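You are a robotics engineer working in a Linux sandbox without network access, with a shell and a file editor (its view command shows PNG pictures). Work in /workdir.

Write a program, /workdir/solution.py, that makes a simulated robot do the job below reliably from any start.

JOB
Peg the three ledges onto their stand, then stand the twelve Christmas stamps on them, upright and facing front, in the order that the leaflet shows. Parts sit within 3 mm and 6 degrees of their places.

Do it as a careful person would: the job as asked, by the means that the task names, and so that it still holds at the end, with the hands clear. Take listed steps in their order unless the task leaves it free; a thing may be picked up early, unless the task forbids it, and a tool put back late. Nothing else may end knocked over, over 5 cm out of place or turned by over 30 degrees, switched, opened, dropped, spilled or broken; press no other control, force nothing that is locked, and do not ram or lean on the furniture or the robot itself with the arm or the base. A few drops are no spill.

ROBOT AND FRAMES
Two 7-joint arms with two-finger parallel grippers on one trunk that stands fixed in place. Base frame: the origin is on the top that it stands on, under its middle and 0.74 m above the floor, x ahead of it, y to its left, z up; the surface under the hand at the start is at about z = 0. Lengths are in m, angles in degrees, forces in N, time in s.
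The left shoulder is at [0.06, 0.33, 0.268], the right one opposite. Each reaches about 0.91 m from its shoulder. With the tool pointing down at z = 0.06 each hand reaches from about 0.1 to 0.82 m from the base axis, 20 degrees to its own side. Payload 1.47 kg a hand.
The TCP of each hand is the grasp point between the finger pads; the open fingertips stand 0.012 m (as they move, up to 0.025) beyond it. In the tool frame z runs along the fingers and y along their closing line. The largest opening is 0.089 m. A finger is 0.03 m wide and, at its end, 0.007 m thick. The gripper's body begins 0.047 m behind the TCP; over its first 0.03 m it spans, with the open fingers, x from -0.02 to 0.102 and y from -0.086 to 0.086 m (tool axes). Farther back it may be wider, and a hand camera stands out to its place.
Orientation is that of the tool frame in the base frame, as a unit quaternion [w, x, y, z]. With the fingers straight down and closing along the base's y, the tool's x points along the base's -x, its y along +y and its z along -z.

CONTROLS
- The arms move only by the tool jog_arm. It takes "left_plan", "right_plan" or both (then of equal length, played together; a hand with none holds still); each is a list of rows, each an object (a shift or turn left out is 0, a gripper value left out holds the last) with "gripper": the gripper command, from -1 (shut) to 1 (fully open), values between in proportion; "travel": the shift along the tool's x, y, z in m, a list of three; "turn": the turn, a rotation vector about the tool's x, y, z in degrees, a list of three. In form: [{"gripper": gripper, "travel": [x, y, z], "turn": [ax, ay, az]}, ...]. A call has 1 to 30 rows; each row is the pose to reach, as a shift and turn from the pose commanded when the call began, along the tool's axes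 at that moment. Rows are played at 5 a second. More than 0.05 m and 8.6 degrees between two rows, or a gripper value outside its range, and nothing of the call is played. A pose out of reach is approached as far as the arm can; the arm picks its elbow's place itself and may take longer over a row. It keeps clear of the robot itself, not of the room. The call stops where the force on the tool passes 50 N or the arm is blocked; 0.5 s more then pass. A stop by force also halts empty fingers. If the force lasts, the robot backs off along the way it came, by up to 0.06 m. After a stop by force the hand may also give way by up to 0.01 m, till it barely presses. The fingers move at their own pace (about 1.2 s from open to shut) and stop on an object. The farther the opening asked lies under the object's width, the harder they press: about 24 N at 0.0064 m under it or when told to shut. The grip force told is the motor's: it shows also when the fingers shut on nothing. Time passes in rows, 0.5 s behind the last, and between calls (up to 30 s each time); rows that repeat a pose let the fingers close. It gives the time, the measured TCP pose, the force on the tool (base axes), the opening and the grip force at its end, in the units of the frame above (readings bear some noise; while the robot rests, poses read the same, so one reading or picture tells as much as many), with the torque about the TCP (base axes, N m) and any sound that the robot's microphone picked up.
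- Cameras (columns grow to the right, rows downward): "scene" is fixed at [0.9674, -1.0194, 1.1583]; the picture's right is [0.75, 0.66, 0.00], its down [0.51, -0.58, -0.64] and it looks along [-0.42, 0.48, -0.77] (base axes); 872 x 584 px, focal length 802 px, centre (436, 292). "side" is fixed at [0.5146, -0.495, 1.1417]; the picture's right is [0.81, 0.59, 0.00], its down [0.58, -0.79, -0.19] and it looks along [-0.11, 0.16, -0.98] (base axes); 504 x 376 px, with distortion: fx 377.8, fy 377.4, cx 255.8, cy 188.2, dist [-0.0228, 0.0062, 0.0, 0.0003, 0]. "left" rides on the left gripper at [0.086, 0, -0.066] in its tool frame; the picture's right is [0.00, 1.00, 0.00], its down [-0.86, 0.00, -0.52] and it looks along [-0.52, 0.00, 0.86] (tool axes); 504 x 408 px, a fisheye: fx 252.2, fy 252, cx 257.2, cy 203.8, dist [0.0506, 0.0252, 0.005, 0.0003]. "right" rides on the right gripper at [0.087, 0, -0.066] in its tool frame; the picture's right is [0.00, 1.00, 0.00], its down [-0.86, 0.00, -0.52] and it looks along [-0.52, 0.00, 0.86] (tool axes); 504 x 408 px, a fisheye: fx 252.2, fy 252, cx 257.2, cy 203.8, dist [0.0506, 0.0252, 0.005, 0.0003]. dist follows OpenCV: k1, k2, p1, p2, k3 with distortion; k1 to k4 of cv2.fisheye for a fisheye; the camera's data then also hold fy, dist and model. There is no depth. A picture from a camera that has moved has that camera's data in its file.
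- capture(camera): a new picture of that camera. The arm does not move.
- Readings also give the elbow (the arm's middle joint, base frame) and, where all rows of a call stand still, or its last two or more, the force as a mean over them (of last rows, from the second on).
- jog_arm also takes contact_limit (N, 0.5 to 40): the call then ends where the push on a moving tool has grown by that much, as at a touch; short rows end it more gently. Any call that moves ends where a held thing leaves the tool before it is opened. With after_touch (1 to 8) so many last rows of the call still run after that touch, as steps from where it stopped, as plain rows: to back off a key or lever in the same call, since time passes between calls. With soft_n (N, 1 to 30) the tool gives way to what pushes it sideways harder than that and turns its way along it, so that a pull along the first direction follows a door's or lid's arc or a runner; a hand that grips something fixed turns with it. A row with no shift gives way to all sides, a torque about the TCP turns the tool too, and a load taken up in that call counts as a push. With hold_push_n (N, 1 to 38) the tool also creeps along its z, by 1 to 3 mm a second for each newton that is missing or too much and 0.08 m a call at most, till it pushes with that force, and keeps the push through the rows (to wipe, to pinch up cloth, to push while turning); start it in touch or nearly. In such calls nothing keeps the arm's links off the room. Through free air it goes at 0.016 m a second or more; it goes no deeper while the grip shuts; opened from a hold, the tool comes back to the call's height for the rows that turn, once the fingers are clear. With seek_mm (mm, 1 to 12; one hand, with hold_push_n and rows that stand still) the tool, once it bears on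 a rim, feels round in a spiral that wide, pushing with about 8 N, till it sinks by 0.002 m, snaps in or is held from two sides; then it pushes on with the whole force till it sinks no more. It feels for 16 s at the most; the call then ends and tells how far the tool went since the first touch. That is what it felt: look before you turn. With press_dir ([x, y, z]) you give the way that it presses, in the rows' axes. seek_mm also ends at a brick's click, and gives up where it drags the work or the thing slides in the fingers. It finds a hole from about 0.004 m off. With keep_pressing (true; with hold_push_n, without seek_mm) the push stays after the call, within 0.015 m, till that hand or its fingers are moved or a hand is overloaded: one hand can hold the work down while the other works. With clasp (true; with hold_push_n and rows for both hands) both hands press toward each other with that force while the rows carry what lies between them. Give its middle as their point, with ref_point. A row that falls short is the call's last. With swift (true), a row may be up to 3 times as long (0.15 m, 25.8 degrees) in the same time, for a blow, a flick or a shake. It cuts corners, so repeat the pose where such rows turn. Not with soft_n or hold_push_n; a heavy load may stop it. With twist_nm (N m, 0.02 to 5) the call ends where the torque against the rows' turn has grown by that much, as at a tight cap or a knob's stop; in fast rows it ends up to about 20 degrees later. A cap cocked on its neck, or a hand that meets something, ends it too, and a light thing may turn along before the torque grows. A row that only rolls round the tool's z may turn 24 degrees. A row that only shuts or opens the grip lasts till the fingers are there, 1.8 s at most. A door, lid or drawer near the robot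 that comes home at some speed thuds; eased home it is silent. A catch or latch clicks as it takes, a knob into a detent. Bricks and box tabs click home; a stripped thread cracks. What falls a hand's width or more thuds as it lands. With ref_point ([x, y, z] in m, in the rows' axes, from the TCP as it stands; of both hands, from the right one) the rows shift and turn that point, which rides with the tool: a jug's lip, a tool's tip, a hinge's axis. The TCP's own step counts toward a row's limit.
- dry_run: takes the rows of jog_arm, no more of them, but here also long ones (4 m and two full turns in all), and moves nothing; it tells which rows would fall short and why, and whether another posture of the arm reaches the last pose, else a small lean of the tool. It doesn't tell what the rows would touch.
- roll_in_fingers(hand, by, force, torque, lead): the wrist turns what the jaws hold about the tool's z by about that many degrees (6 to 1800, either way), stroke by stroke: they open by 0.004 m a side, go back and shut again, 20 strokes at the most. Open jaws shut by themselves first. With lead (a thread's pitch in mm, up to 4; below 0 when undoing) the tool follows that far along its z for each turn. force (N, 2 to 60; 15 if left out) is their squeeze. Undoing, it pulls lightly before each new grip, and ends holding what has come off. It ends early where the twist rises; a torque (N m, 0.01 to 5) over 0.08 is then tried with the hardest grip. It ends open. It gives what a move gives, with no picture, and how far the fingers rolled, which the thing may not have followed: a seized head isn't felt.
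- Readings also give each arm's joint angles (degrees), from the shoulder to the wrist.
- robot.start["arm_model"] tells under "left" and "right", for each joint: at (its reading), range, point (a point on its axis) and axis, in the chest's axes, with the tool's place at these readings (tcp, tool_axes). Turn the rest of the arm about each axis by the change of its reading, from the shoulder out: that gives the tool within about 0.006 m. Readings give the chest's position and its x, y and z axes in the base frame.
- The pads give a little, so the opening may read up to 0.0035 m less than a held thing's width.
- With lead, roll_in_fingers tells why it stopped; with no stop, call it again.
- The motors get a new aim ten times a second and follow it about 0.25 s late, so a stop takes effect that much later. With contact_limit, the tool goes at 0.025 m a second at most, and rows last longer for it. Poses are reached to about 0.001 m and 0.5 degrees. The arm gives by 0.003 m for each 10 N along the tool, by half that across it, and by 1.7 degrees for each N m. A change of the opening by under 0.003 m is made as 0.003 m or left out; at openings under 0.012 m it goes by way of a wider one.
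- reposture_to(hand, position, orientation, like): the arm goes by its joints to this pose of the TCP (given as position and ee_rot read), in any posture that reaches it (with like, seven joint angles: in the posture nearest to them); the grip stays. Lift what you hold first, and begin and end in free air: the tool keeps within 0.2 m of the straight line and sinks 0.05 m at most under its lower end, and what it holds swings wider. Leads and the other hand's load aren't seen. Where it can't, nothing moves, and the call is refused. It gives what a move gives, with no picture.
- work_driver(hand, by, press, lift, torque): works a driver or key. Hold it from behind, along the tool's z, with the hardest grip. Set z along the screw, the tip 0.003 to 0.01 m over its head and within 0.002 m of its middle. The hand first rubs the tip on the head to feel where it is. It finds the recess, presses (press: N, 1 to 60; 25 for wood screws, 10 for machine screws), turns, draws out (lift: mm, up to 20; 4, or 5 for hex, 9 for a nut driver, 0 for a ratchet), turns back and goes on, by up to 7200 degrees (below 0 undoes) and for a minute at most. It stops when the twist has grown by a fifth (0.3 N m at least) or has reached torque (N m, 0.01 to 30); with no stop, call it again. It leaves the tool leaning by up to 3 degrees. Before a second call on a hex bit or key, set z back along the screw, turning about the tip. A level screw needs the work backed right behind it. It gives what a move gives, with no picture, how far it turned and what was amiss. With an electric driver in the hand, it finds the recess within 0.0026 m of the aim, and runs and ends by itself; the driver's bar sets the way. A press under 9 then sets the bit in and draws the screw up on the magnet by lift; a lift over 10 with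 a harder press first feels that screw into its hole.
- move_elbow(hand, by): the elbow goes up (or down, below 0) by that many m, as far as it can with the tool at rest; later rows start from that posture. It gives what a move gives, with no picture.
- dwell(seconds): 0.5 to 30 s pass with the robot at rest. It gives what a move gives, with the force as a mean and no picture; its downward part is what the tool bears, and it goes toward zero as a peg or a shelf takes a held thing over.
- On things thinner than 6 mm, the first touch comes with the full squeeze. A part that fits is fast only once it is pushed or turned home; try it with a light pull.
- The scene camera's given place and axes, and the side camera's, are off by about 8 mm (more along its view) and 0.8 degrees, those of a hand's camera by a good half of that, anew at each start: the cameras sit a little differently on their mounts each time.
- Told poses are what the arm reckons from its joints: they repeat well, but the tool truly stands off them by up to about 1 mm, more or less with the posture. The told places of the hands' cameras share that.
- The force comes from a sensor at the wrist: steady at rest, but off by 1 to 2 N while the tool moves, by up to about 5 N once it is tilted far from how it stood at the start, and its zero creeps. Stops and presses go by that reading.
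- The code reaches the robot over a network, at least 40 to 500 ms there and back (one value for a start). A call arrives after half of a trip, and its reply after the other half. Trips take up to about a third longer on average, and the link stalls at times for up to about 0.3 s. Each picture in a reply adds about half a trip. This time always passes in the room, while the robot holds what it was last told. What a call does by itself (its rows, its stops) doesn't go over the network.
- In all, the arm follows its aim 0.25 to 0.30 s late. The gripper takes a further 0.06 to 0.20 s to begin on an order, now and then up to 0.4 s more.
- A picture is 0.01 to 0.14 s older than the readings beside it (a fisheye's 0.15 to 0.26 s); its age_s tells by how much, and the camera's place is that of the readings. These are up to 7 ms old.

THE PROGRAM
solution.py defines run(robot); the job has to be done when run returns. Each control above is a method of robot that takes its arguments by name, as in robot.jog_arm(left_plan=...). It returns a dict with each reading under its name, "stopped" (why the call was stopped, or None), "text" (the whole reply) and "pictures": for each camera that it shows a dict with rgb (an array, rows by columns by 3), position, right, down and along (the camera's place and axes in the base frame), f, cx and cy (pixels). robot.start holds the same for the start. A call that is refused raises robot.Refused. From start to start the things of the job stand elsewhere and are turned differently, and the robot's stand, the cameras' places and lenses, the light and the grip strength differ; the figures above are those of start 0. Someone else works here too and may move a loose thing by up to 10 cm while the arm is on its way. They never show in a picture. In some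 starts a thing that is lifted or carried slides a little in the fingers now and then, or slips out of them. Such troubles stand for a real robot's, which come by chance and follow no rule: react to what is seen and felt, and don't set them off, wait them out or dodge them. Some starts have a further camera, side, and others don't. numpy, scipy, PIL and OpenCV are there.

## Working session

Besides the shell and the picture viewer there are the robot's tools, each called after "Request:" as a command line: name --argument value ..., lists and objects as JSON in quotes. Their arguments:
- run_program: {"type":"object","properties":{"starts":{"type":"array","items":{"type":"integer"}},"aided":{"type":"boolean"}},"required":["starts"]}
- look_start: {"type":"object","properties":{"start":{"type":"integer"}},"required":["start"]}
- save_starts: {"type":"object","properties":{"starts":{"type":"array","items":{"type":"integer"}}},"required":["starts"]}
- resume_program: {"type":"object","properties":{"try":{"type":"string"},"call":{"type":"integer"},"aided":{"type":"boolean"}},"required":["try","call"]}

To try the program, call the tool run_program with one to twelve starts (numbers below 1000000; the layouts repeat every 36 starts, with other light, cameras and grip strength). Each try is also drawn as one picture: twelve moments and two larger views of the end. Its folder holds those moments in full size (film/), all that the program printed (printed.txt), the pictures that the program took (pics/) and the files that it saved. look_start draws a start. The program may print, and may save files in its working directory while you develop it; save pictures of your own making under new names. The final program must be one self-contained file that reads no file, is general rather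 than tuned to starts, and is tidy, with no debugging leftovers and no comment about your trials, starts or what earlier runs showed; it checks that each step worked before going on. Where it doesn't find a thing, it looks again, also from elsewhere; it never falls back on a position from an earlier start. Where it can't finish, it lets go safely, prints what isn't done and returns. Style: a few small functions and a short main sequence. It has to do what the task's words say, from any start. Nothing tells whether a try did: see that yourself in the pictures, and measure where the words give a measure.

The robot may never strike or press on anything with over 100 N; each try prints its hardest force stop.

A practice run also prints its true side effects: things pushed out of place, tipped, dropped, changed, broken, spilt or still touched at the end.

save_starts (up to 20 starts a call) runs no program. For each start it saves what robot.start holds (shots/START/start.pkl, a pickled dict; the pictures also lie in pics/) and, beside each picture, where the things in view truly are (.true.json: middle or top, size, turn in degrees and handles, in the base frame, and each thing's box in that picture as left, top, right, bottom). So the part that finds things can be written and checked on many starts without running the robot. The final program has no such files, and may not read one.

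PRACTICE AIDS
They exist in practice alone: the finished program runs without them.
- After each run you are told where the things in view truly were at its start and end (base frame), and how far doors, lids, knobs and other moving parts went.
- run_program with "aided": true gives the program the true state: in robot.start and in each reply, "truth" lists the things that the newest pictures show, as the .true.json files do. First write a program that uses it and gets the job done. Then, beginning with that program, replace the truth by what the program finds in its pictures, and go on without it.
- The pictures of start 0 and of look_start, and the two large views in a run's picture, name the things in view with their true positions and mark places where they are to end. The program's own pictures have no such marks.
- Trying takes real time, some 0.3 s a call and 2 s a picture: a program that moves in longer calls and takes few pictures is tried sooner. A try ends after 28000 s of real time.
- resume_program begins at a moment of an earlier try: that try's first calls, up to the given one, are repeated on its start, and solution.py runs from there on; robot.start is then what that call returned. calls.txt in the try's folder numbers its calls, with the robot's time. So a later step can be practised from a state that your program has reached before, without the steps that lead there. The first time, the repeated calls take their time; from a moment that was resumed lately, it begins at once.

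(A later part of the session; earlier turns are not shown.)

View /workdir/tmp/a.png

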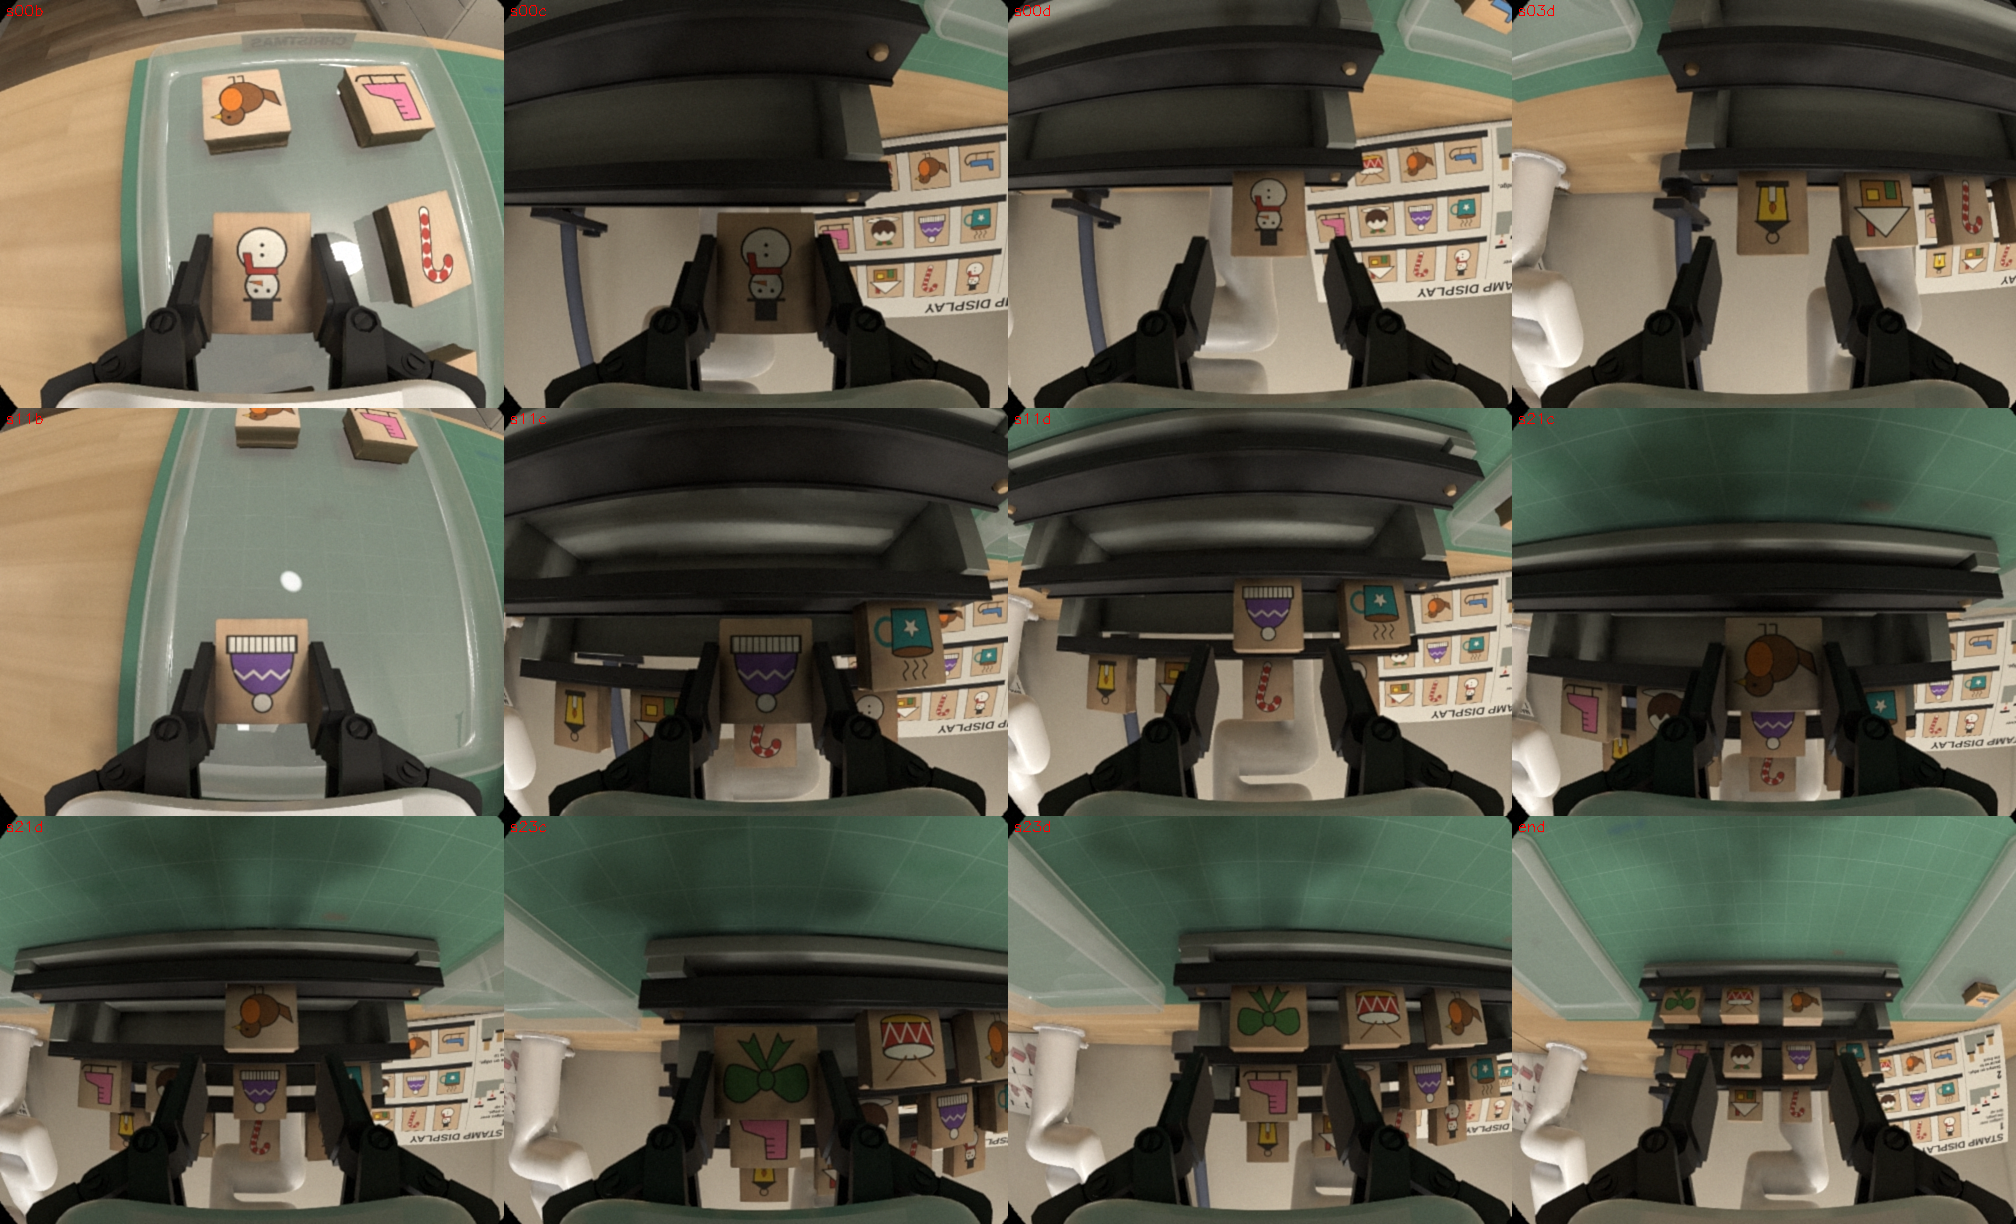

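```bash
cd /workdir; ls; ls dev tmp runs; cat dev/lib0.py; cat dev/e4.py; cat dev/cam0.py
```

```text
dev
pics
runs
shots
solution.py
start0
tmp
dev:
cam0.py
e1.py
e2.py
e3.py
e4.py
lib0.py

runs:
003_start27
004_start0
005_start2
006_start2
007_start2
008_start2

tmp:
a.png
b.png
cal.py
fix005.npy
fix006.npy
leaf.npz
m0.png
m1.py
m12.png
m18.png
m2.py
m24.png
m3.py
m30.png
m36.png
m6.png
mont.py
show.py
import numpy as np, cv2, pickle, time
from scipy.spatial.transform import Rotation as Rot

def quat_R(q): return Rot.from_quat([q[1],q[2],q[3],q[0]]).as_matrix()
def rot(axis,deg): return Rot.from_rotvec(np.radians(deg)*np.array(axis,float)).as_matrix()
X,Y,Z=np.eye(3)
DOWN=np.diag([-1.,1,-1])
def tool(yaw=0,tilt=0):
    """camera side points along heading yaw; fingers lean by tilt toward that heading"""
    return rot(Z,yaw)@rot(Y,-tilt)@np.diag([1.,-1,-1])
class Arm:
    def __init__(s,robot,hand):
        s.robot=robot; s.hand=hand; s.read(robot.start); s.log=[]
    def read(s,r):
        s.r=r; s.p=np.array(r[s.hand+'_position']); s.R=quat_R(r[s.hand+'_ee_rot'])
        s.q=r[s.hand+'_joint angles']; s.F=np.array(r[s.hand+'_wrist_force']); s.T=np.array(r[s.hand+'_wrist_torque']); s.open=r[s.hand+'_opening']
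    def move(s,p=None,R=None,grip=None,step=0.04,turn=8,hold=0,verbose=True,**kw):
        p=s.p if p is None else np.array(p,float); R=s.R if R is None else R
        while True:
            d=s.R.T@(p-s.p); w=np.degrees(Rot.from_matrix(s.R.T@R).as_rotvec())
            n=max(1,int(np.ceil(max(np.linalg.norm(d)/step,np.linalg.norm(w)/turn))))
            m=min(n,30-hold)
            rows=[{'travel':(d*i/n).tolist(),'turn':(w*i/n).tolist()} for i in range(1,m+1)]
            rows+=[dict(rows[-1]) for _ in range(hold)]
            if grip is not None:
                for r in rows: r['gripper']=grip
            t0=time.time()
            r=s.robot.jog_arm(**{s.hand+'_plan':rows},**kw); s.read(r)
            if m==n or r['stopped']: break
        if verbose: print(s.hand,'t=%.1f'%r['t'],'p',np.round(s.p,4),'err mm',np.round((s.p-p)*1000,1),'deg',np.round(np.degrees(Rot.from_matrix(s.R@R.T).as_rotvec()),2),'q',s.q,'F',s.F,'T',s.T,'open',s.open,r[s.hand+'_grasp_force'],r['stopped'],list(r.get('pictures',{})))
        return r
    def shot(s,name,cam=None):
        cam=cam or s.hand
        r=s.robot.capture(camera=cam)
        pickle.dump(r,open(name+'.pkl','wb'))
        return r
class Kin:
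    def __init__(s,start,hand):
        m=start['arm_model'][hand]; C=np.array(start['chest axes']).T; c=np.array(start['chest position'])
        s.at=np.array(m['at']); s.rng=np.array(m['range']); s.pt=np.array(m['point'])@C.T+c; s.ax=np.array(m['axis'])@C.T
        s.ax/=np.linalg.norm(s.ax,axis=1)[:,None]
        s.tcp=C@np.array(m['tcp'])+c; s.R=C@np.array(m['tool_axes']).T
    def fk(s,q):
        R=np.eye(3); t=np.zeros(3); P=[];A=[]
        for i in range(7):
            P.append(R@s.pt[i]+t); A.append(R@s.ax[i])
            r=rot(s.ax[i],q[i]-s.at[i]); t=t+R@(s.pt[i]-r@s.pt[i]); R=R@r
        return R@s.tcp+t,R@s.R,np.array(P),np.array(A)
    def ik(s,p,R,q0=None,j3=0):
        if q0 is None:
            az=np.degrees(np.arctan2(p[1]-s.pt[0][1],p[0]-s.pt[0][0]))*s.ax[0][2]
            q0=[az,-10,0,70,0,80,0]
        q=np.array(q0,float); q[2]=j3
        for it in range(100):
            t,Q,P,A=s.fk(q)
            e=np.r_[p-t,0.3*Rot.from_matrix(R@Q.T).as_rotvec()]
            if np.linalg.norm(e)<1e-5: break
            J=np.vstack([np.cross(A,t-P).T,0.3*A.T]); J[:,2]=0
            d=J.T@np.linalg.solve(J@J.T+1e-4*np.eye(6),e)
            q+=np.degrees(d)*min(1,0.3/np.abs(d).max())
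        return q,np.linalg.norm(e)
class Arm2(Arm):
    def __init__(s,robot,hand):
        super().__init__(robot,hand); s.cp=s.p.copy(); s.cR=s.R.copy(); s.K=Kin(robot.start,hand)
    def err(s): return np.round((s.p-s.cp)*1000,1),np.round(np.degrees(Rot.from_matrix(s.R@s.cR.T).as_rotvec()),2)
    def say(s,tag=''):
        r=s.r; print(tag,'t=%.1f'%r['t'],np.round(s.p,4),'err',*s.err(),'q',s.q,'F',s.F,'T',s.T,'o',s.open,r[s.hand+'_grasp_force'],r['stopped'] or '',[l for l in r['text'].split('\n') if not l.startswith(('left','right','chest','t:'))] or '')
    def move(s,p=None,R=None,grip=None,step=0.04,turn=8,hold=0,tag='',**kw):
        p=s.cp if p is None else np.array(p,float); R=s.cR if R is None else R
        while True:
            d=s.cR.T@(p-s.cp); w=np.degrees(Rot.from_matrix(s.cR.T@R).as_rotvec())
            n=max(1,int(np.ceil(max(np.linalg.norm(d)/step,np.linalg.norm(w)/turn))))
            m=min(n,30-hold)
            rows=[{'travel':(d*i/n).tolist(),'turn':(w*i/n).tolist()} for i in range(1,m+1)]
            rows+=[dict(rows[-1]) for _ in range(hold)]
            if grip is not None:
                for r in rows: r['gripper']=grip
            r=s.robot.jog_arm(**{s.hand+'_plan':rows},**kw); s.read(r)
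            s.cp=s.cp+s.cR@d*m/n; s.cR=s.cR@Rot.from_rotvec(np.radians(w*m/n)).as_matrix()
            if m==n or r['stopped']: break
        if tag is not None: s.say(tag)
        if r['stopped']: s.cp=s.p.copy(); s.cR=s.R.copy()
        return r
    def repost(s,p,R,like,tag='repost'):
        q=Rot.from_matrix(R).as_quat()
        r=s.robot.reposture_to(hand=s.hand,position=list(map(float,p)),orientation=[q[3],q[0],q[1],q[2]],like=list(map(float,like)))
        s.read(r); s.cp=np.array(p,float); s.cR=R; s.say(tag); return r
ORDER=[['snowman','candy cane','cottage','lantern'],['cocoa','wool hat','pudding','skate'],['sled','robin','drum','bow']]
ROWX=[-0.053,0.001,0.055]; ROWZ=[0.116,0.071,0.026]
def g(w): return float(np.clip(w/0.0888*2-1,-1,1))
def ext(w): return 0.012+np.sqrt(0.055**2-(0.035465-(0.0889-w)/2)**2)-0.042
def run(robot):
    T=robot.start['truth']; 
    if isinstance(T,dict): print(T.keys()); T=T.get('things') or T['scene']
    st=[t for t in T if t['name']=='ledge stand'][0]; C=np.array([*st['centre'][:2],0]); S=rot(Z,st['yaw']-90)
    L=Arm2(robot,'left'); A=Arm2(robot,'right')
    L.move([0.42,0.33,0.32],rot(Z,30)@L.cR)
    def home():
        p=np.array([0.45,-0.28,0.22]); R=tool(0,0); q,e=A.K.ik(p,R); A.repost(p,R,q)
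    home()
    ledges=sorted([t for t in T if t['name']=='stamp ledge'],key=lambda t:t['centre'][0])
    for i,l in enumerate(ledges):
        row=2-i; c=np.array([*l['centre'][:2],0.007]); Q=rot(Z,l['yaw']-90)
        R=Q@tool(-90,40); off=np.array([0,0.0056,0.0297]); p=c+Q@off
        A.move(p+Z*0.08,R,grip=g(0.054),hold=4,tag='over'); A.shot('l%da'%i)
        A.move(p+Z*0.01,tag='down'); A.move(p,contact_limit=4,tag='down')
        A.move(grip=-1,hold=4,tag='shut'); A.shot('l%db'%i)
        A.move(p+Z*0.03,step=0.01,hold=3,tag='lift'); A.shot('l%dc'%i)
        t=C+S@([ROWX[row],0,ROWZ[row]]+off); R=S@tool(-90,40)
        A.move([p[0],p[1],t[2]+0.035],step=0.025)
        A.move(t+Z*0.035,R,step=0.025)
        A.move(t+Z*0.020,hold=4,step=0.01,tag='above'); A.shot('l%dd'%i); A.shot('l%ds'%i,'scene'); print('elbow',A.r['right_elbow'])
        A.move(t-Z*0.003,step=0.002,contact_limit=4,tag='insert'); print('left',A.p-t); A.shot('l%de'%i)
        A.move(grip=g(0.048),hold=4,tag='open')
        A.move(A.cp+Z*0.06,hold=3,step=0.02,tag='up'); A.shot('l%df'%i)
    home()
    for row in range(3):
        for col in range(4):
            s=[t for t in T if t['name']==ORDER[row][col]+' stamp'][0]; w,_,h=s['size']; c=np.array(s['centre']); Q=rot(Z,s['yaw']-90); n='s%d%d'%(row,col)
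            R=Q@tool(0,45); tip=c+Q@[h/2-0.0196,0,0.0005]; p=tip-R[:,2]*ext(w)
            A.move([p[0],p[1],0.14],Q@tool(0,10),grip=g(w+0.016),tag='go')
            A.move(p+Z*0.04,R,hold=4,tag='over'); A.shot(n+'a'); 
            A.move(p+Z*0.008,tag='down'); A.move(p,contact_limit=4,tag='down'); print('elbow',A.r['right_elbow'])
            if ORDER[row][col] in('cottage','sled','lantern'): A.shot(n+'s','scene')
            A.move(grip=-1,hold=4,tag='shut'); A.shot(n+'b')
            A.move(p+Z*0.06,step=0.02,tag='lift')
            A.move([p[0],p[1],0.11],Q@tool(0,10),tag='tilt')
            R2=S@tool(0,-45); foot=C+S@[ROWX[row],(col-1.5)*0.070,ROWZ[row]+0.010]; t=foot+S@[0.0005,0,0.0196]-R2[:,2]*ext(w)
            A.move([C[0]+0.17,t[1],max(0.11,t[2]+0.02)],S@tool(0,-30),tag='stage')
            A.move(t+Z*0.015,R2,step=0.025,hold=4,tag='above'); A.shot(n+'c')
            A.move(t-Z*0.004,step=0.002,contact_limit=2,tag='set'); print('left',A.p-t)
            A.move(grip=g(w+0.010),hold=4,tag='open')
            A.move(A.cp-R2[:,2]*0.05,step=0.015,hold=3,tag='back'); A.shot(n+'d')
            A.move([C[0]+0.17,t[1],max(0.14,A.cp[2])],S@tool(0,-10),tag='stage')
    A.move([C[0]+0.2,C[1],0.2],tool(0,-30),hold=4); A.shot('end')
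import numpy as np, cv2, pickle
from scipy.spatial.transform import Rotation as Rot
class View:
    def __init__(s,pic,fix=np.zeros(6)):
        s.pic=pic; s.rgb=pic['rgb']; s.f=np.array([pic['f'],pic.get('fy',pic['f'])]); s.c=np.array([pic['cx'],pic['cy']])
        s.k=np.array(pic.get('dist',np.zeros(5)),float); s.fish=pic.get('model')=='fisheye'
        u,_,vt=np.linalg.svd(np.array([pic['right'],pic['down'],pic['along']]).T); s.R0=u@vt; s.p0=np.array(pic['position'],float); s.set(fix)
    def set(s,fix):
        s.p=s.p0+s.R0@fix[:3]; s.R=s.R0@Rot.from_rotvec(fix[3:6]).as_matrix(); return s
    def local(s,v):
        r=np.hypot(v[...,0],v[...,1])+1e-12
        if s.fish:
            t=np.arctan2(r,v[...,2]); t2=t*t; d=t*(1+t2*(s.k[0]+t2*(s.k[1]+t2*(s.k[2]+t2*s.k[3]))))
        else:
            t=r/np.maximum(v[...,2],1e-6); t2=t*t; d=t*(1+t2*(s.k[0]+t2*s.k[1]))
        return v[...,:2]*(d/r)[...,None]*s.f+s.c
    def px(s,P): return s.local((np.asarray(P,float)-s.p)@s.R)
    def lray(s,uv):
        m=(np.asarray(uv,float)-s.c)/s.f; d=np.linalg.norm(m,axis=-1)+1e-12; t=d.copy()
        for _ in range(20):
            t2=t*t; t=d/(1+t2*(s.k[0]+t2*(s.k[1]+(t2*(s.k[2]+t2*s.k[3]) if s.fish else 0))))
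        if not s.fish: t=np.arctan(t)
        return np.concatenate([m*(np.sin(t)/d)[...,None],np.cos(t)[...,None]],-1)
    def ray(s,uv): return s.lray(uv)@s.R.T
    def hit(s,uv,z):
        r=s.ray(uv); return s.p+r*((z-s.p[2])/r[...,2])[...,None]
    def sample(s,P,interp=cv2.INTER_CUBIC):
        uv=s.px(P).astype(np.float32); return cv2.remap(s.rgb,uv[...,0],uv[...,1],interp)
def grid(o,a,b,na,nb): return np.array(o)+np.arange(nb)[:,None,None]*np.array(b)+np.arange(na)[None,:,None]*np.array(a)
def vload(f,fix=np.zeros(6)):
    r=pickle.load(open(f,'rb')); return View(list(r['pictures'].values())[0],fix)
def tri(views,uvs):
    A=np.zeros((3,3)); b=np.zeros(3)
    for v,uv in zip(views,uvs):
        r=v.ray(uv); M=np.eye(3)-np.outer(r,r); A+=M; b+=M@v.p
    return np.linalg.solve(A,b)
```

```bash
cd /workdir; cat tmp/cal.py; cat tmp/show.py; cat tmp/mont.py; ls runs/008_start2 | head -120; cat shots/0/pics/000_scene.true.json | head -60
```

```text
import sys; sys.path[:0]=['/workdir/tmp','/workdir/dev']
from cam0 import *
from scipy.optimize import least_squares
np.set_printoptions(precision=4,suppress=True,linewidth=160)
def matches(V,z=0.03,res=0.001):
    G=grid([0.1,-0.85,z],[0,res,0],[res,0,0],int(1.05/res),int(0.6/res)); sift=cv2.SIFT_create(contrastThreshold=0.02); F=[]
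    for v in V:
        im=v.sample(G); uv=v.px(G)
        ok=(uv[...,0]>10)&(uv[...,0]<494)&(uv[...,1]>5)&(uv[...,1]<380)&((uv[...,1]<240)|(abs(uv[...,0]-255)<70))&((G-v.p)@v.R[:,2]>0)
        k,d=sift.detectAndCompute(cv2.cvtColor(im,cv2.COLOR_RGB2GRAY),ok.astype(np.uint8))
        xy=np.array([q.pt for q in k]); W=np.array([0.1,-0.85,z])+np.c_[xy[:,1],xy[:,0],0*xy[:,0]]*res
        F.append((W,d,v.px(W)))
    M=[]
    for i in range(len(V)):
        for j in range(i):
            for a,b in cv2.BFMatcher().knnMatch(F[i][1],F[j][1],k=2):
                if a.distance<0.7*b.distance and np.linalg.norm(F[i][0][a.queryIdx]-F[j][0][a.trainIdx])<0.03:
                    M.append((i,j,*F[i][2][a.queryIdx],*F[j][2][a.trainIdx]))
    return np.unique(np.array(M),axis=0)
def calib(V,M):
    I,J=M[:,0].astype(int),M[:,1].astype(int); la=V[0].lray(M[:,2:4]); lb=V[0].lray(M[:,4:6])
    def res(x):
        for v in V: v.set(x)
        R=np.array([v.R for v in V]); P=np.array([v.p for v in V])
        a=np.einsum('nij,nj->ni',R[I],la); b=np.einsum('nij,nj->ni',R[J],lb); n=np.cross(a,b); n/=np.linalg.norm(n,axis=1)[:,None]
        return ((P[I]-P[J])*n).sum(1)*1000
    x=np.zeros(6)
    for fs in (2,0.5,0.3): x=least_squares(res,x,loss='cauchy',f_scale=fs,x_scale=[1e-3]*3+[3e-3]*3).x
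    r=res(x); print(len(r),'fix mm',x[:3]*1000,'deg',np.degrees(x[3:]),'med',np.median(abs(r)),'before',np.median(abs(res(0*x)))); res(x)
    return x
if __name__=='__main__':
    V=[vload(f'runs/005_start2/a{i}.pkl') for i in range(12)]
    M=matches(V); x=calib(V,M); np.save('tmp/fix005.npy',x)
    import collections; print(collections.Counter(zip(M[:,0].astype(int).tolist(),M[:,1].astype(int).tolist())))
import pickle, numpy as np, cv2, sys
def pic(f):
    r=pickle.load(open(f,'rb')); return list(r['pictures'].values())[0]
def mont(ims,cols,out='/workdir/tmp/a.png',scale=1):
    h=max(i.shape[0] for i in ims); w=max(i.shape[1] for i in ims)
    ims=[np.pad(i,((0,h-i.shape[0]),(0,w-i.shape[1]),(0,0))) for i in ims]
    while len(ims)%cols: ims.append(np.zeros_like(ims[0]))
    m=np.vstack([np.hstack(ims[i:i+cols]) for i in range(0,len(ims),cols)])
    if scale!=1: m=cv2.resize(m,None,fx=scale,fy=scale,interpolation=cv2.INTER_CUBIC if scale>1 else cv2.INTER_AREA)
    cv2.imwrite(out,m)
if __name__=='__main__':
    d=sys.argv[1]; cols=int(sys.argv[2]); sc=float(sys.argv[3]); ims=[]
    for n in sys.argv[4:]:
        im=(pic(f'{d}/{n}.pkl')['rgb'][:,:,::-1] if not n.endswith('.png') else cv2.imread(f'{d}/{n}')).copy(); cv2.putText(im,n,(5,15),0,.5,(0,0,255),1); ims.append(im)
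    mont(ims,cols,scale=sc)
import pickle, numpy as np, cv2, sys
def load(s): return pickle.load(open(f'/workdir/shots/{s}/start.pkl','rb'))
if __name__=='__main__':
    for k in range(0,40,6):
        ims=[]
        for s in range(k,min(k+6,40)):
            d=load(s); im=d['pictures']['scene']['rgb'][:,:,::-1].copy()
            im=cv2.resize(im,(872,584))
            cv2.putText(im,str(s),(10,30),0,1,(0,0,255),2); ims.append(im)
        while len(ims)<6: ims.append(np.zeros_like(ims[0]))
        cv2.imwrite(f'/workdir/tmp/m{k}.png',np.vstack([np.hstack(ims[i:i+2]) for i in (0,2,4)]))
calls.txt
end.pkl
film
film.png
l0a.pkl
l0b.pkl
l0c.pkl
l0d.pkl
l0e.pkl
l0f.pkl
l0s.pkl
l1a.pkl
l1b.pkl
l1c.pkl
l1d.pkl
l1e.pkl
l1f.pkl
l1s.pkl
l2a.pkl
l2b.pkl
l2c.pkl
l2d.pkl
l2e.pkl
l2f.pkl
l2s.pkl
pics
printed.txt
s00a.pkl
s00b.pkl
s00c.pkl
s00d.pkl
s01a.pkl
s01b.pkl
s01c.pkl
s01d.pkl
s02a.pkl
s02b.pkl
s02c.pkl
s02d.pkl
s02s.pkl
s03a.pkl
s03b.pkl
s03c.pkl
s03d.pkl
s03s.pkl
s10a.pkl
s10b.pkl
s10c.pkl
s10d.pkl
s11a.pkl
s11b.pkl
s11c.pkl
s11d.pkl
s12a.pkl
s12b.pkl
s12c.pkl
s12d.pkl
s13a.pkl
s13b.pkl
s13c.pkl
s13d.pkl
s20a.pkl
s20b.pkl
s20c.pkl
s20d.pkl
s20s.pkl
s21a.pkl
s21b.pkl
s21c.pkl
s21d.pkl
s22a.pkl
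s22b.pkl
s22c.pkl
s22d.pkl
s23a.pkl
s23b.pkl
s23c.pkl
s23d.pkl
solution.py
{"time_s": 0.0, "things": [{"name": "ledge stand", "centre": [0.327, -0.315, 0.07], "size": [0.324, 0.158, 0.125], "yaw": 90.0, "tilt": 0, "foot_top_z": [0.007, 0.132], "box": [315, 185, 496, 365]}, {"name": "stamp ledge", "centre": [0.588, -0.319, 0.015], "size": [0.328, 0.036, 0.015], "yaw": 90.0, "tilt": 0, "foot_top_z": [0.007, 0.022], "box": [455, 301, 583, 434]}, {"name": "stamp ledge", "centre": [0.522, -0.315, 0.015], "size": [0.328, 0.036, 0.015], "yaw": 90.0, "tilt": 0, "foot_top_z": [0.007, 0.022], "box": [426, 282, 554, 410]}, {"name": "stamp ledge", "centre": [0.456, -0.311, 0.015], "size": [0.328, 0.036, 0.015], "yaw": 90.0, "tilt": 0, "foot_top_z": [0.007, 0.022], "box": [398, 263, 527, 387]}, {"name": "sled stamp", "centre": [0.363, -0.577, 0.023], "size": [0.047, 0.024, 0.038], "yaw": 84.0, "tilt": 90, "foot_top_z": [0.011, 0.035], "box": [307, 367, 343, 402]}, {"name": "robin stamp", "centre": [0.537, 0.033, 0.023], "size": [0.044, 0.024, 0.042], "yaw": 91.0, "tilt": 90, "foot_top_z": [0.011, 0.035], "box": [591, 221, 622, 250]}, {"name": "drum stamp", "centre": [0.45, -0.577, 0.023], "size": [0.042, 0.024, 0.04], "yaw": 91.0, "tilt": 90, "foot_top_z": [0.011, 0.035], "box": [345, 396, 380, 431]}, {"name": "bow stamp", "centre": [0.537, -0.663, 0.023], "size": [0.046, 0.024, 0.041], "yaw": 96.0, "tilt": 90, "foot_top_z": [0.011, 0.035], "box": [345, 461, 384, 502]}, {"name": "cocoa stamp", "centre": [0.45, -0.663, 0.023], "size": [0.043, 0.024, 0.045], "yaw": 91.0, "tilt": 90, "foot_top_z": [0.011, 0.035], "box": [305, 429, 345, 469]}, {"name": "wool hat stamp", "centre": [0.363, 0.033, 0.023], "size": [0.041, 0.024, 0.046], "yaw": 92.0, "tilt": 90, "foot_top_z": [0.011, 0.035],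 "box": [520, 182, 550, 208]}, {"name": "pudding stamp", "centre": [0.537, -0.577, 0.023], "size": [0.046, 0.024, 0.044], "yaw": 96.0, "tilt": 90, "foot_top_z": [0.011, 0.035], "box": [382, 424, 421, 464]}, {"name": "skate stamp", "centre": [0.537, -0.053, 0.023], "size": [0.045, 0.024, 0.047], "yaw": 95.0, "tilt": 90, "foot_top_z": [0.011, 0.035], "box": [566, 244, 600, 275]}, {"name": "snowman stamp", "centre": [0.45, 0.033, 0.023], "size": [0.044, 0.024, 0.054], "yaw": 84.0, "tilt": 90, "foot_top_z": [0.011, 0.035], "box": [553, 199, 588, 230]}, {"name": "candy cane stamp", "centre": [0.45, -0.053, 0.023], "size": [0.04, 0.024, 0.052], "yaw": 96.0, "tilt": 90, "foot_top_z": [0.011, 0.035], "box": [529, 223, 563, 252]}, {"name": "cottage stamp", "centre": [0.363, -0.663, 0.023], "size": [0.047, 0.024, 0.05], "yaw": 91.0, "tilt": 90, "foot_top_z": [0.011, 0.035], "box": [266, 397, 309, 439]}, {"name": "lantern stamp", "centre": [0.363, -0.053, 0.023], "size": [0.042, 0.024, 0.053], "yaw": 90.0, "tilt": 90, "foot_top_z": [0.011, 0.035], "box": [493, 203, 527, 232]}]}
```

```bash
cd /workdir; python tmp/show.py runs/006_start2 3 1 c0 c1 c2 c3 c4 c5 c6 c7 c8; cp tmp/a.png tmp/b.png; python tmp/show.py runs/006_start2 3 1 c9 c10 c11 c12 c13 c14 c15 c16 c17; cat dev/e3.py; cat dev/e2.py
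```

```text
def run(robot):
    L=Arm2(robot,'left'); A=Arm2(robot,'right')
    r=L.move([0.40,0.25,0.30])
    p=np.array([0.40,-0.265,0.25]); R=tool(0,0)
    q,e=A.K.ik(p,R); print(q); A.repost(p,R,q); A.move(hold=3)
    p=np.array([0.382,-0.265,0.20]); R=tool(-90,40)
    q,e=A.K.ik(p,R); print(q); A.repost(p,R,q); A.move(hold=3)
    for i in range(10): A.move(A.cp-Z*0.004,hold=2,tag='down4')
    for i in range(10): A.move(R=rot(Z,0.15)@A.cR,hold=2,tag='yaw+')
    for i in range(10): A.move(R=rot(Z,-0.15)@A.cR,hold=2,tag='yaw-')
    for i in range(8): A.move(A.cp+X*0.0003,hold=2,tag='x+')
    for i in range(8): A.move(A.cp-X*0.0003,hold=2,tag='x-')
    for i in range(3):
        A.move(A.cp+Z*0.03,hold=2,tag='up')
        A.move(A.cp-Z*0.03,hold=2,tag='down')
    for i in range(3):
        A.move(A.cp+Z*0.03,hold=2,tag='up')
        A.move(A.cp-Z*0.03,hold=2,step=0.002,tag='slow',contact_limit=3)
    for i in range(4):
        A.move(R=rot(Z,5)@A.cR,hold=2,tag='away')
        A.move(R=rot(Z,-5)@A.cR,hold=2,tag='back')
    for i in range(4):
        p=A.cp+Z*0.003; R=rot(Z,.1)@A.cR
        q,e=A.K.ik(p,R,A.q,A.q[2]); print(np.round(q,2)); A.repost(p,R,q); A.move(hold=3)
def run(robot):
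    L=Arm(robot,'left'); A=Arm(robot,'right')
    r=L.move([0.40,0.25,0.30])
    A.move([0.42,-0.40,0.30],tool(-89,0))
    A.move([0.42,-0.315,0.30],tool(0,0))
    def settle():
        for i in range(4):
            r=robot.capture(camera='right'); p=r['pictures']['right']; print('   ',p['position'],p['along'],p['right'],p['age_s'],r['taken'])
            if i>0:
                r=robot.dwell(seconds=0.5); A.read(r); print('   dwell',r['t'],A.p,r['right_ee_rot'],A.q)
    settle()
    A.move([0.45,-0.55,0.2],tool(0,30)); settle()
    for d in ([.001,0,0],[.001,0,0],[.001,0,0],[-.001,0,0],[-.001,0,0],[0,.0005,0],[0,.0005,0],[0,-.0005,0],[0,-.0005,0]):
        r=robot.jog_arm(right_plan=[{'travel':(A.R.T@np.array(d)).tolist()}]*3); A.read(r); print('step',d,A.p,r['right_ee_rot'])
    for w in (.2,.2,.2,-.2,-.2,-.2):
        r=robot.jog_arm(right_plan=[{'turn':[0,0,w]}]*3); A.read(r); p=robot.capture(camera='right')['pictures']['right']; print('turn',w,A.p,r['right_ee_rot'],p['right'],A.q)
    A.move([0.45,-0.315,0.25],tool(0,0),hold=3)
    n=0
    def sh(p,R):
        nonlocal n
        A.move(p,R,hold=4); A.shot('c%d'%n); n+=1
    sh([0.45,-0.315,0.25],tool(0,15))
    sh([0.45,-0.5,0.15],tool(0,20))
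    sh([0.45,-0.5,0.15],tool(60,20))
    sh([0.45,-0.5,0.15],tool(-60,20))
    sh([0.45,-0.5,0.15],tool(-60,-10))
    sh([0.50,-0.45,0.15],tool(0,-20))
    sh([0.42,-0.42,0.18],tool(0,0))
    sh([0.40,-0.36,0.18],tool(-90,20))
    sh([0.40,-0.2,0.18],tool(-90,0))
    sh([0.40,-0.12,0.18],tool(0,0))
    sh([0.40,-0.2,0.18],tool(90,20))
    sh([0.40,-0.35,0.18],tool(90,0))
    sh([0.50,-0.05,0.15],tool(0,0))
    sh([0.45,-0.05,0.15],tool(0,30))
    sh([0.45,-0.265,0.22],tool(0,-10))
    sh([0.33,-0.68,0.32],tool(-25,-20))
    sh([0.28,-0.70,0.30],tool(-25,-10))
    sh([0.26,-0.72,0.30],tool(-25,10))
    A.move([0.45,-0.15,0.25],tool(0,0),hold=3)
    L.move([0.45,0.15,0.22],tool(90,-55),hold=3); L.shot('l0')
    A.move(grip=0,hold=8); L.shot('l1')
    A.move(R=tool(90,0),hold=3); L.shot('l2')
    A.move(grip=1,hold=8); L.shot('l3')
    A.move(grip=-1,hold=8); L.shot('l4')
```

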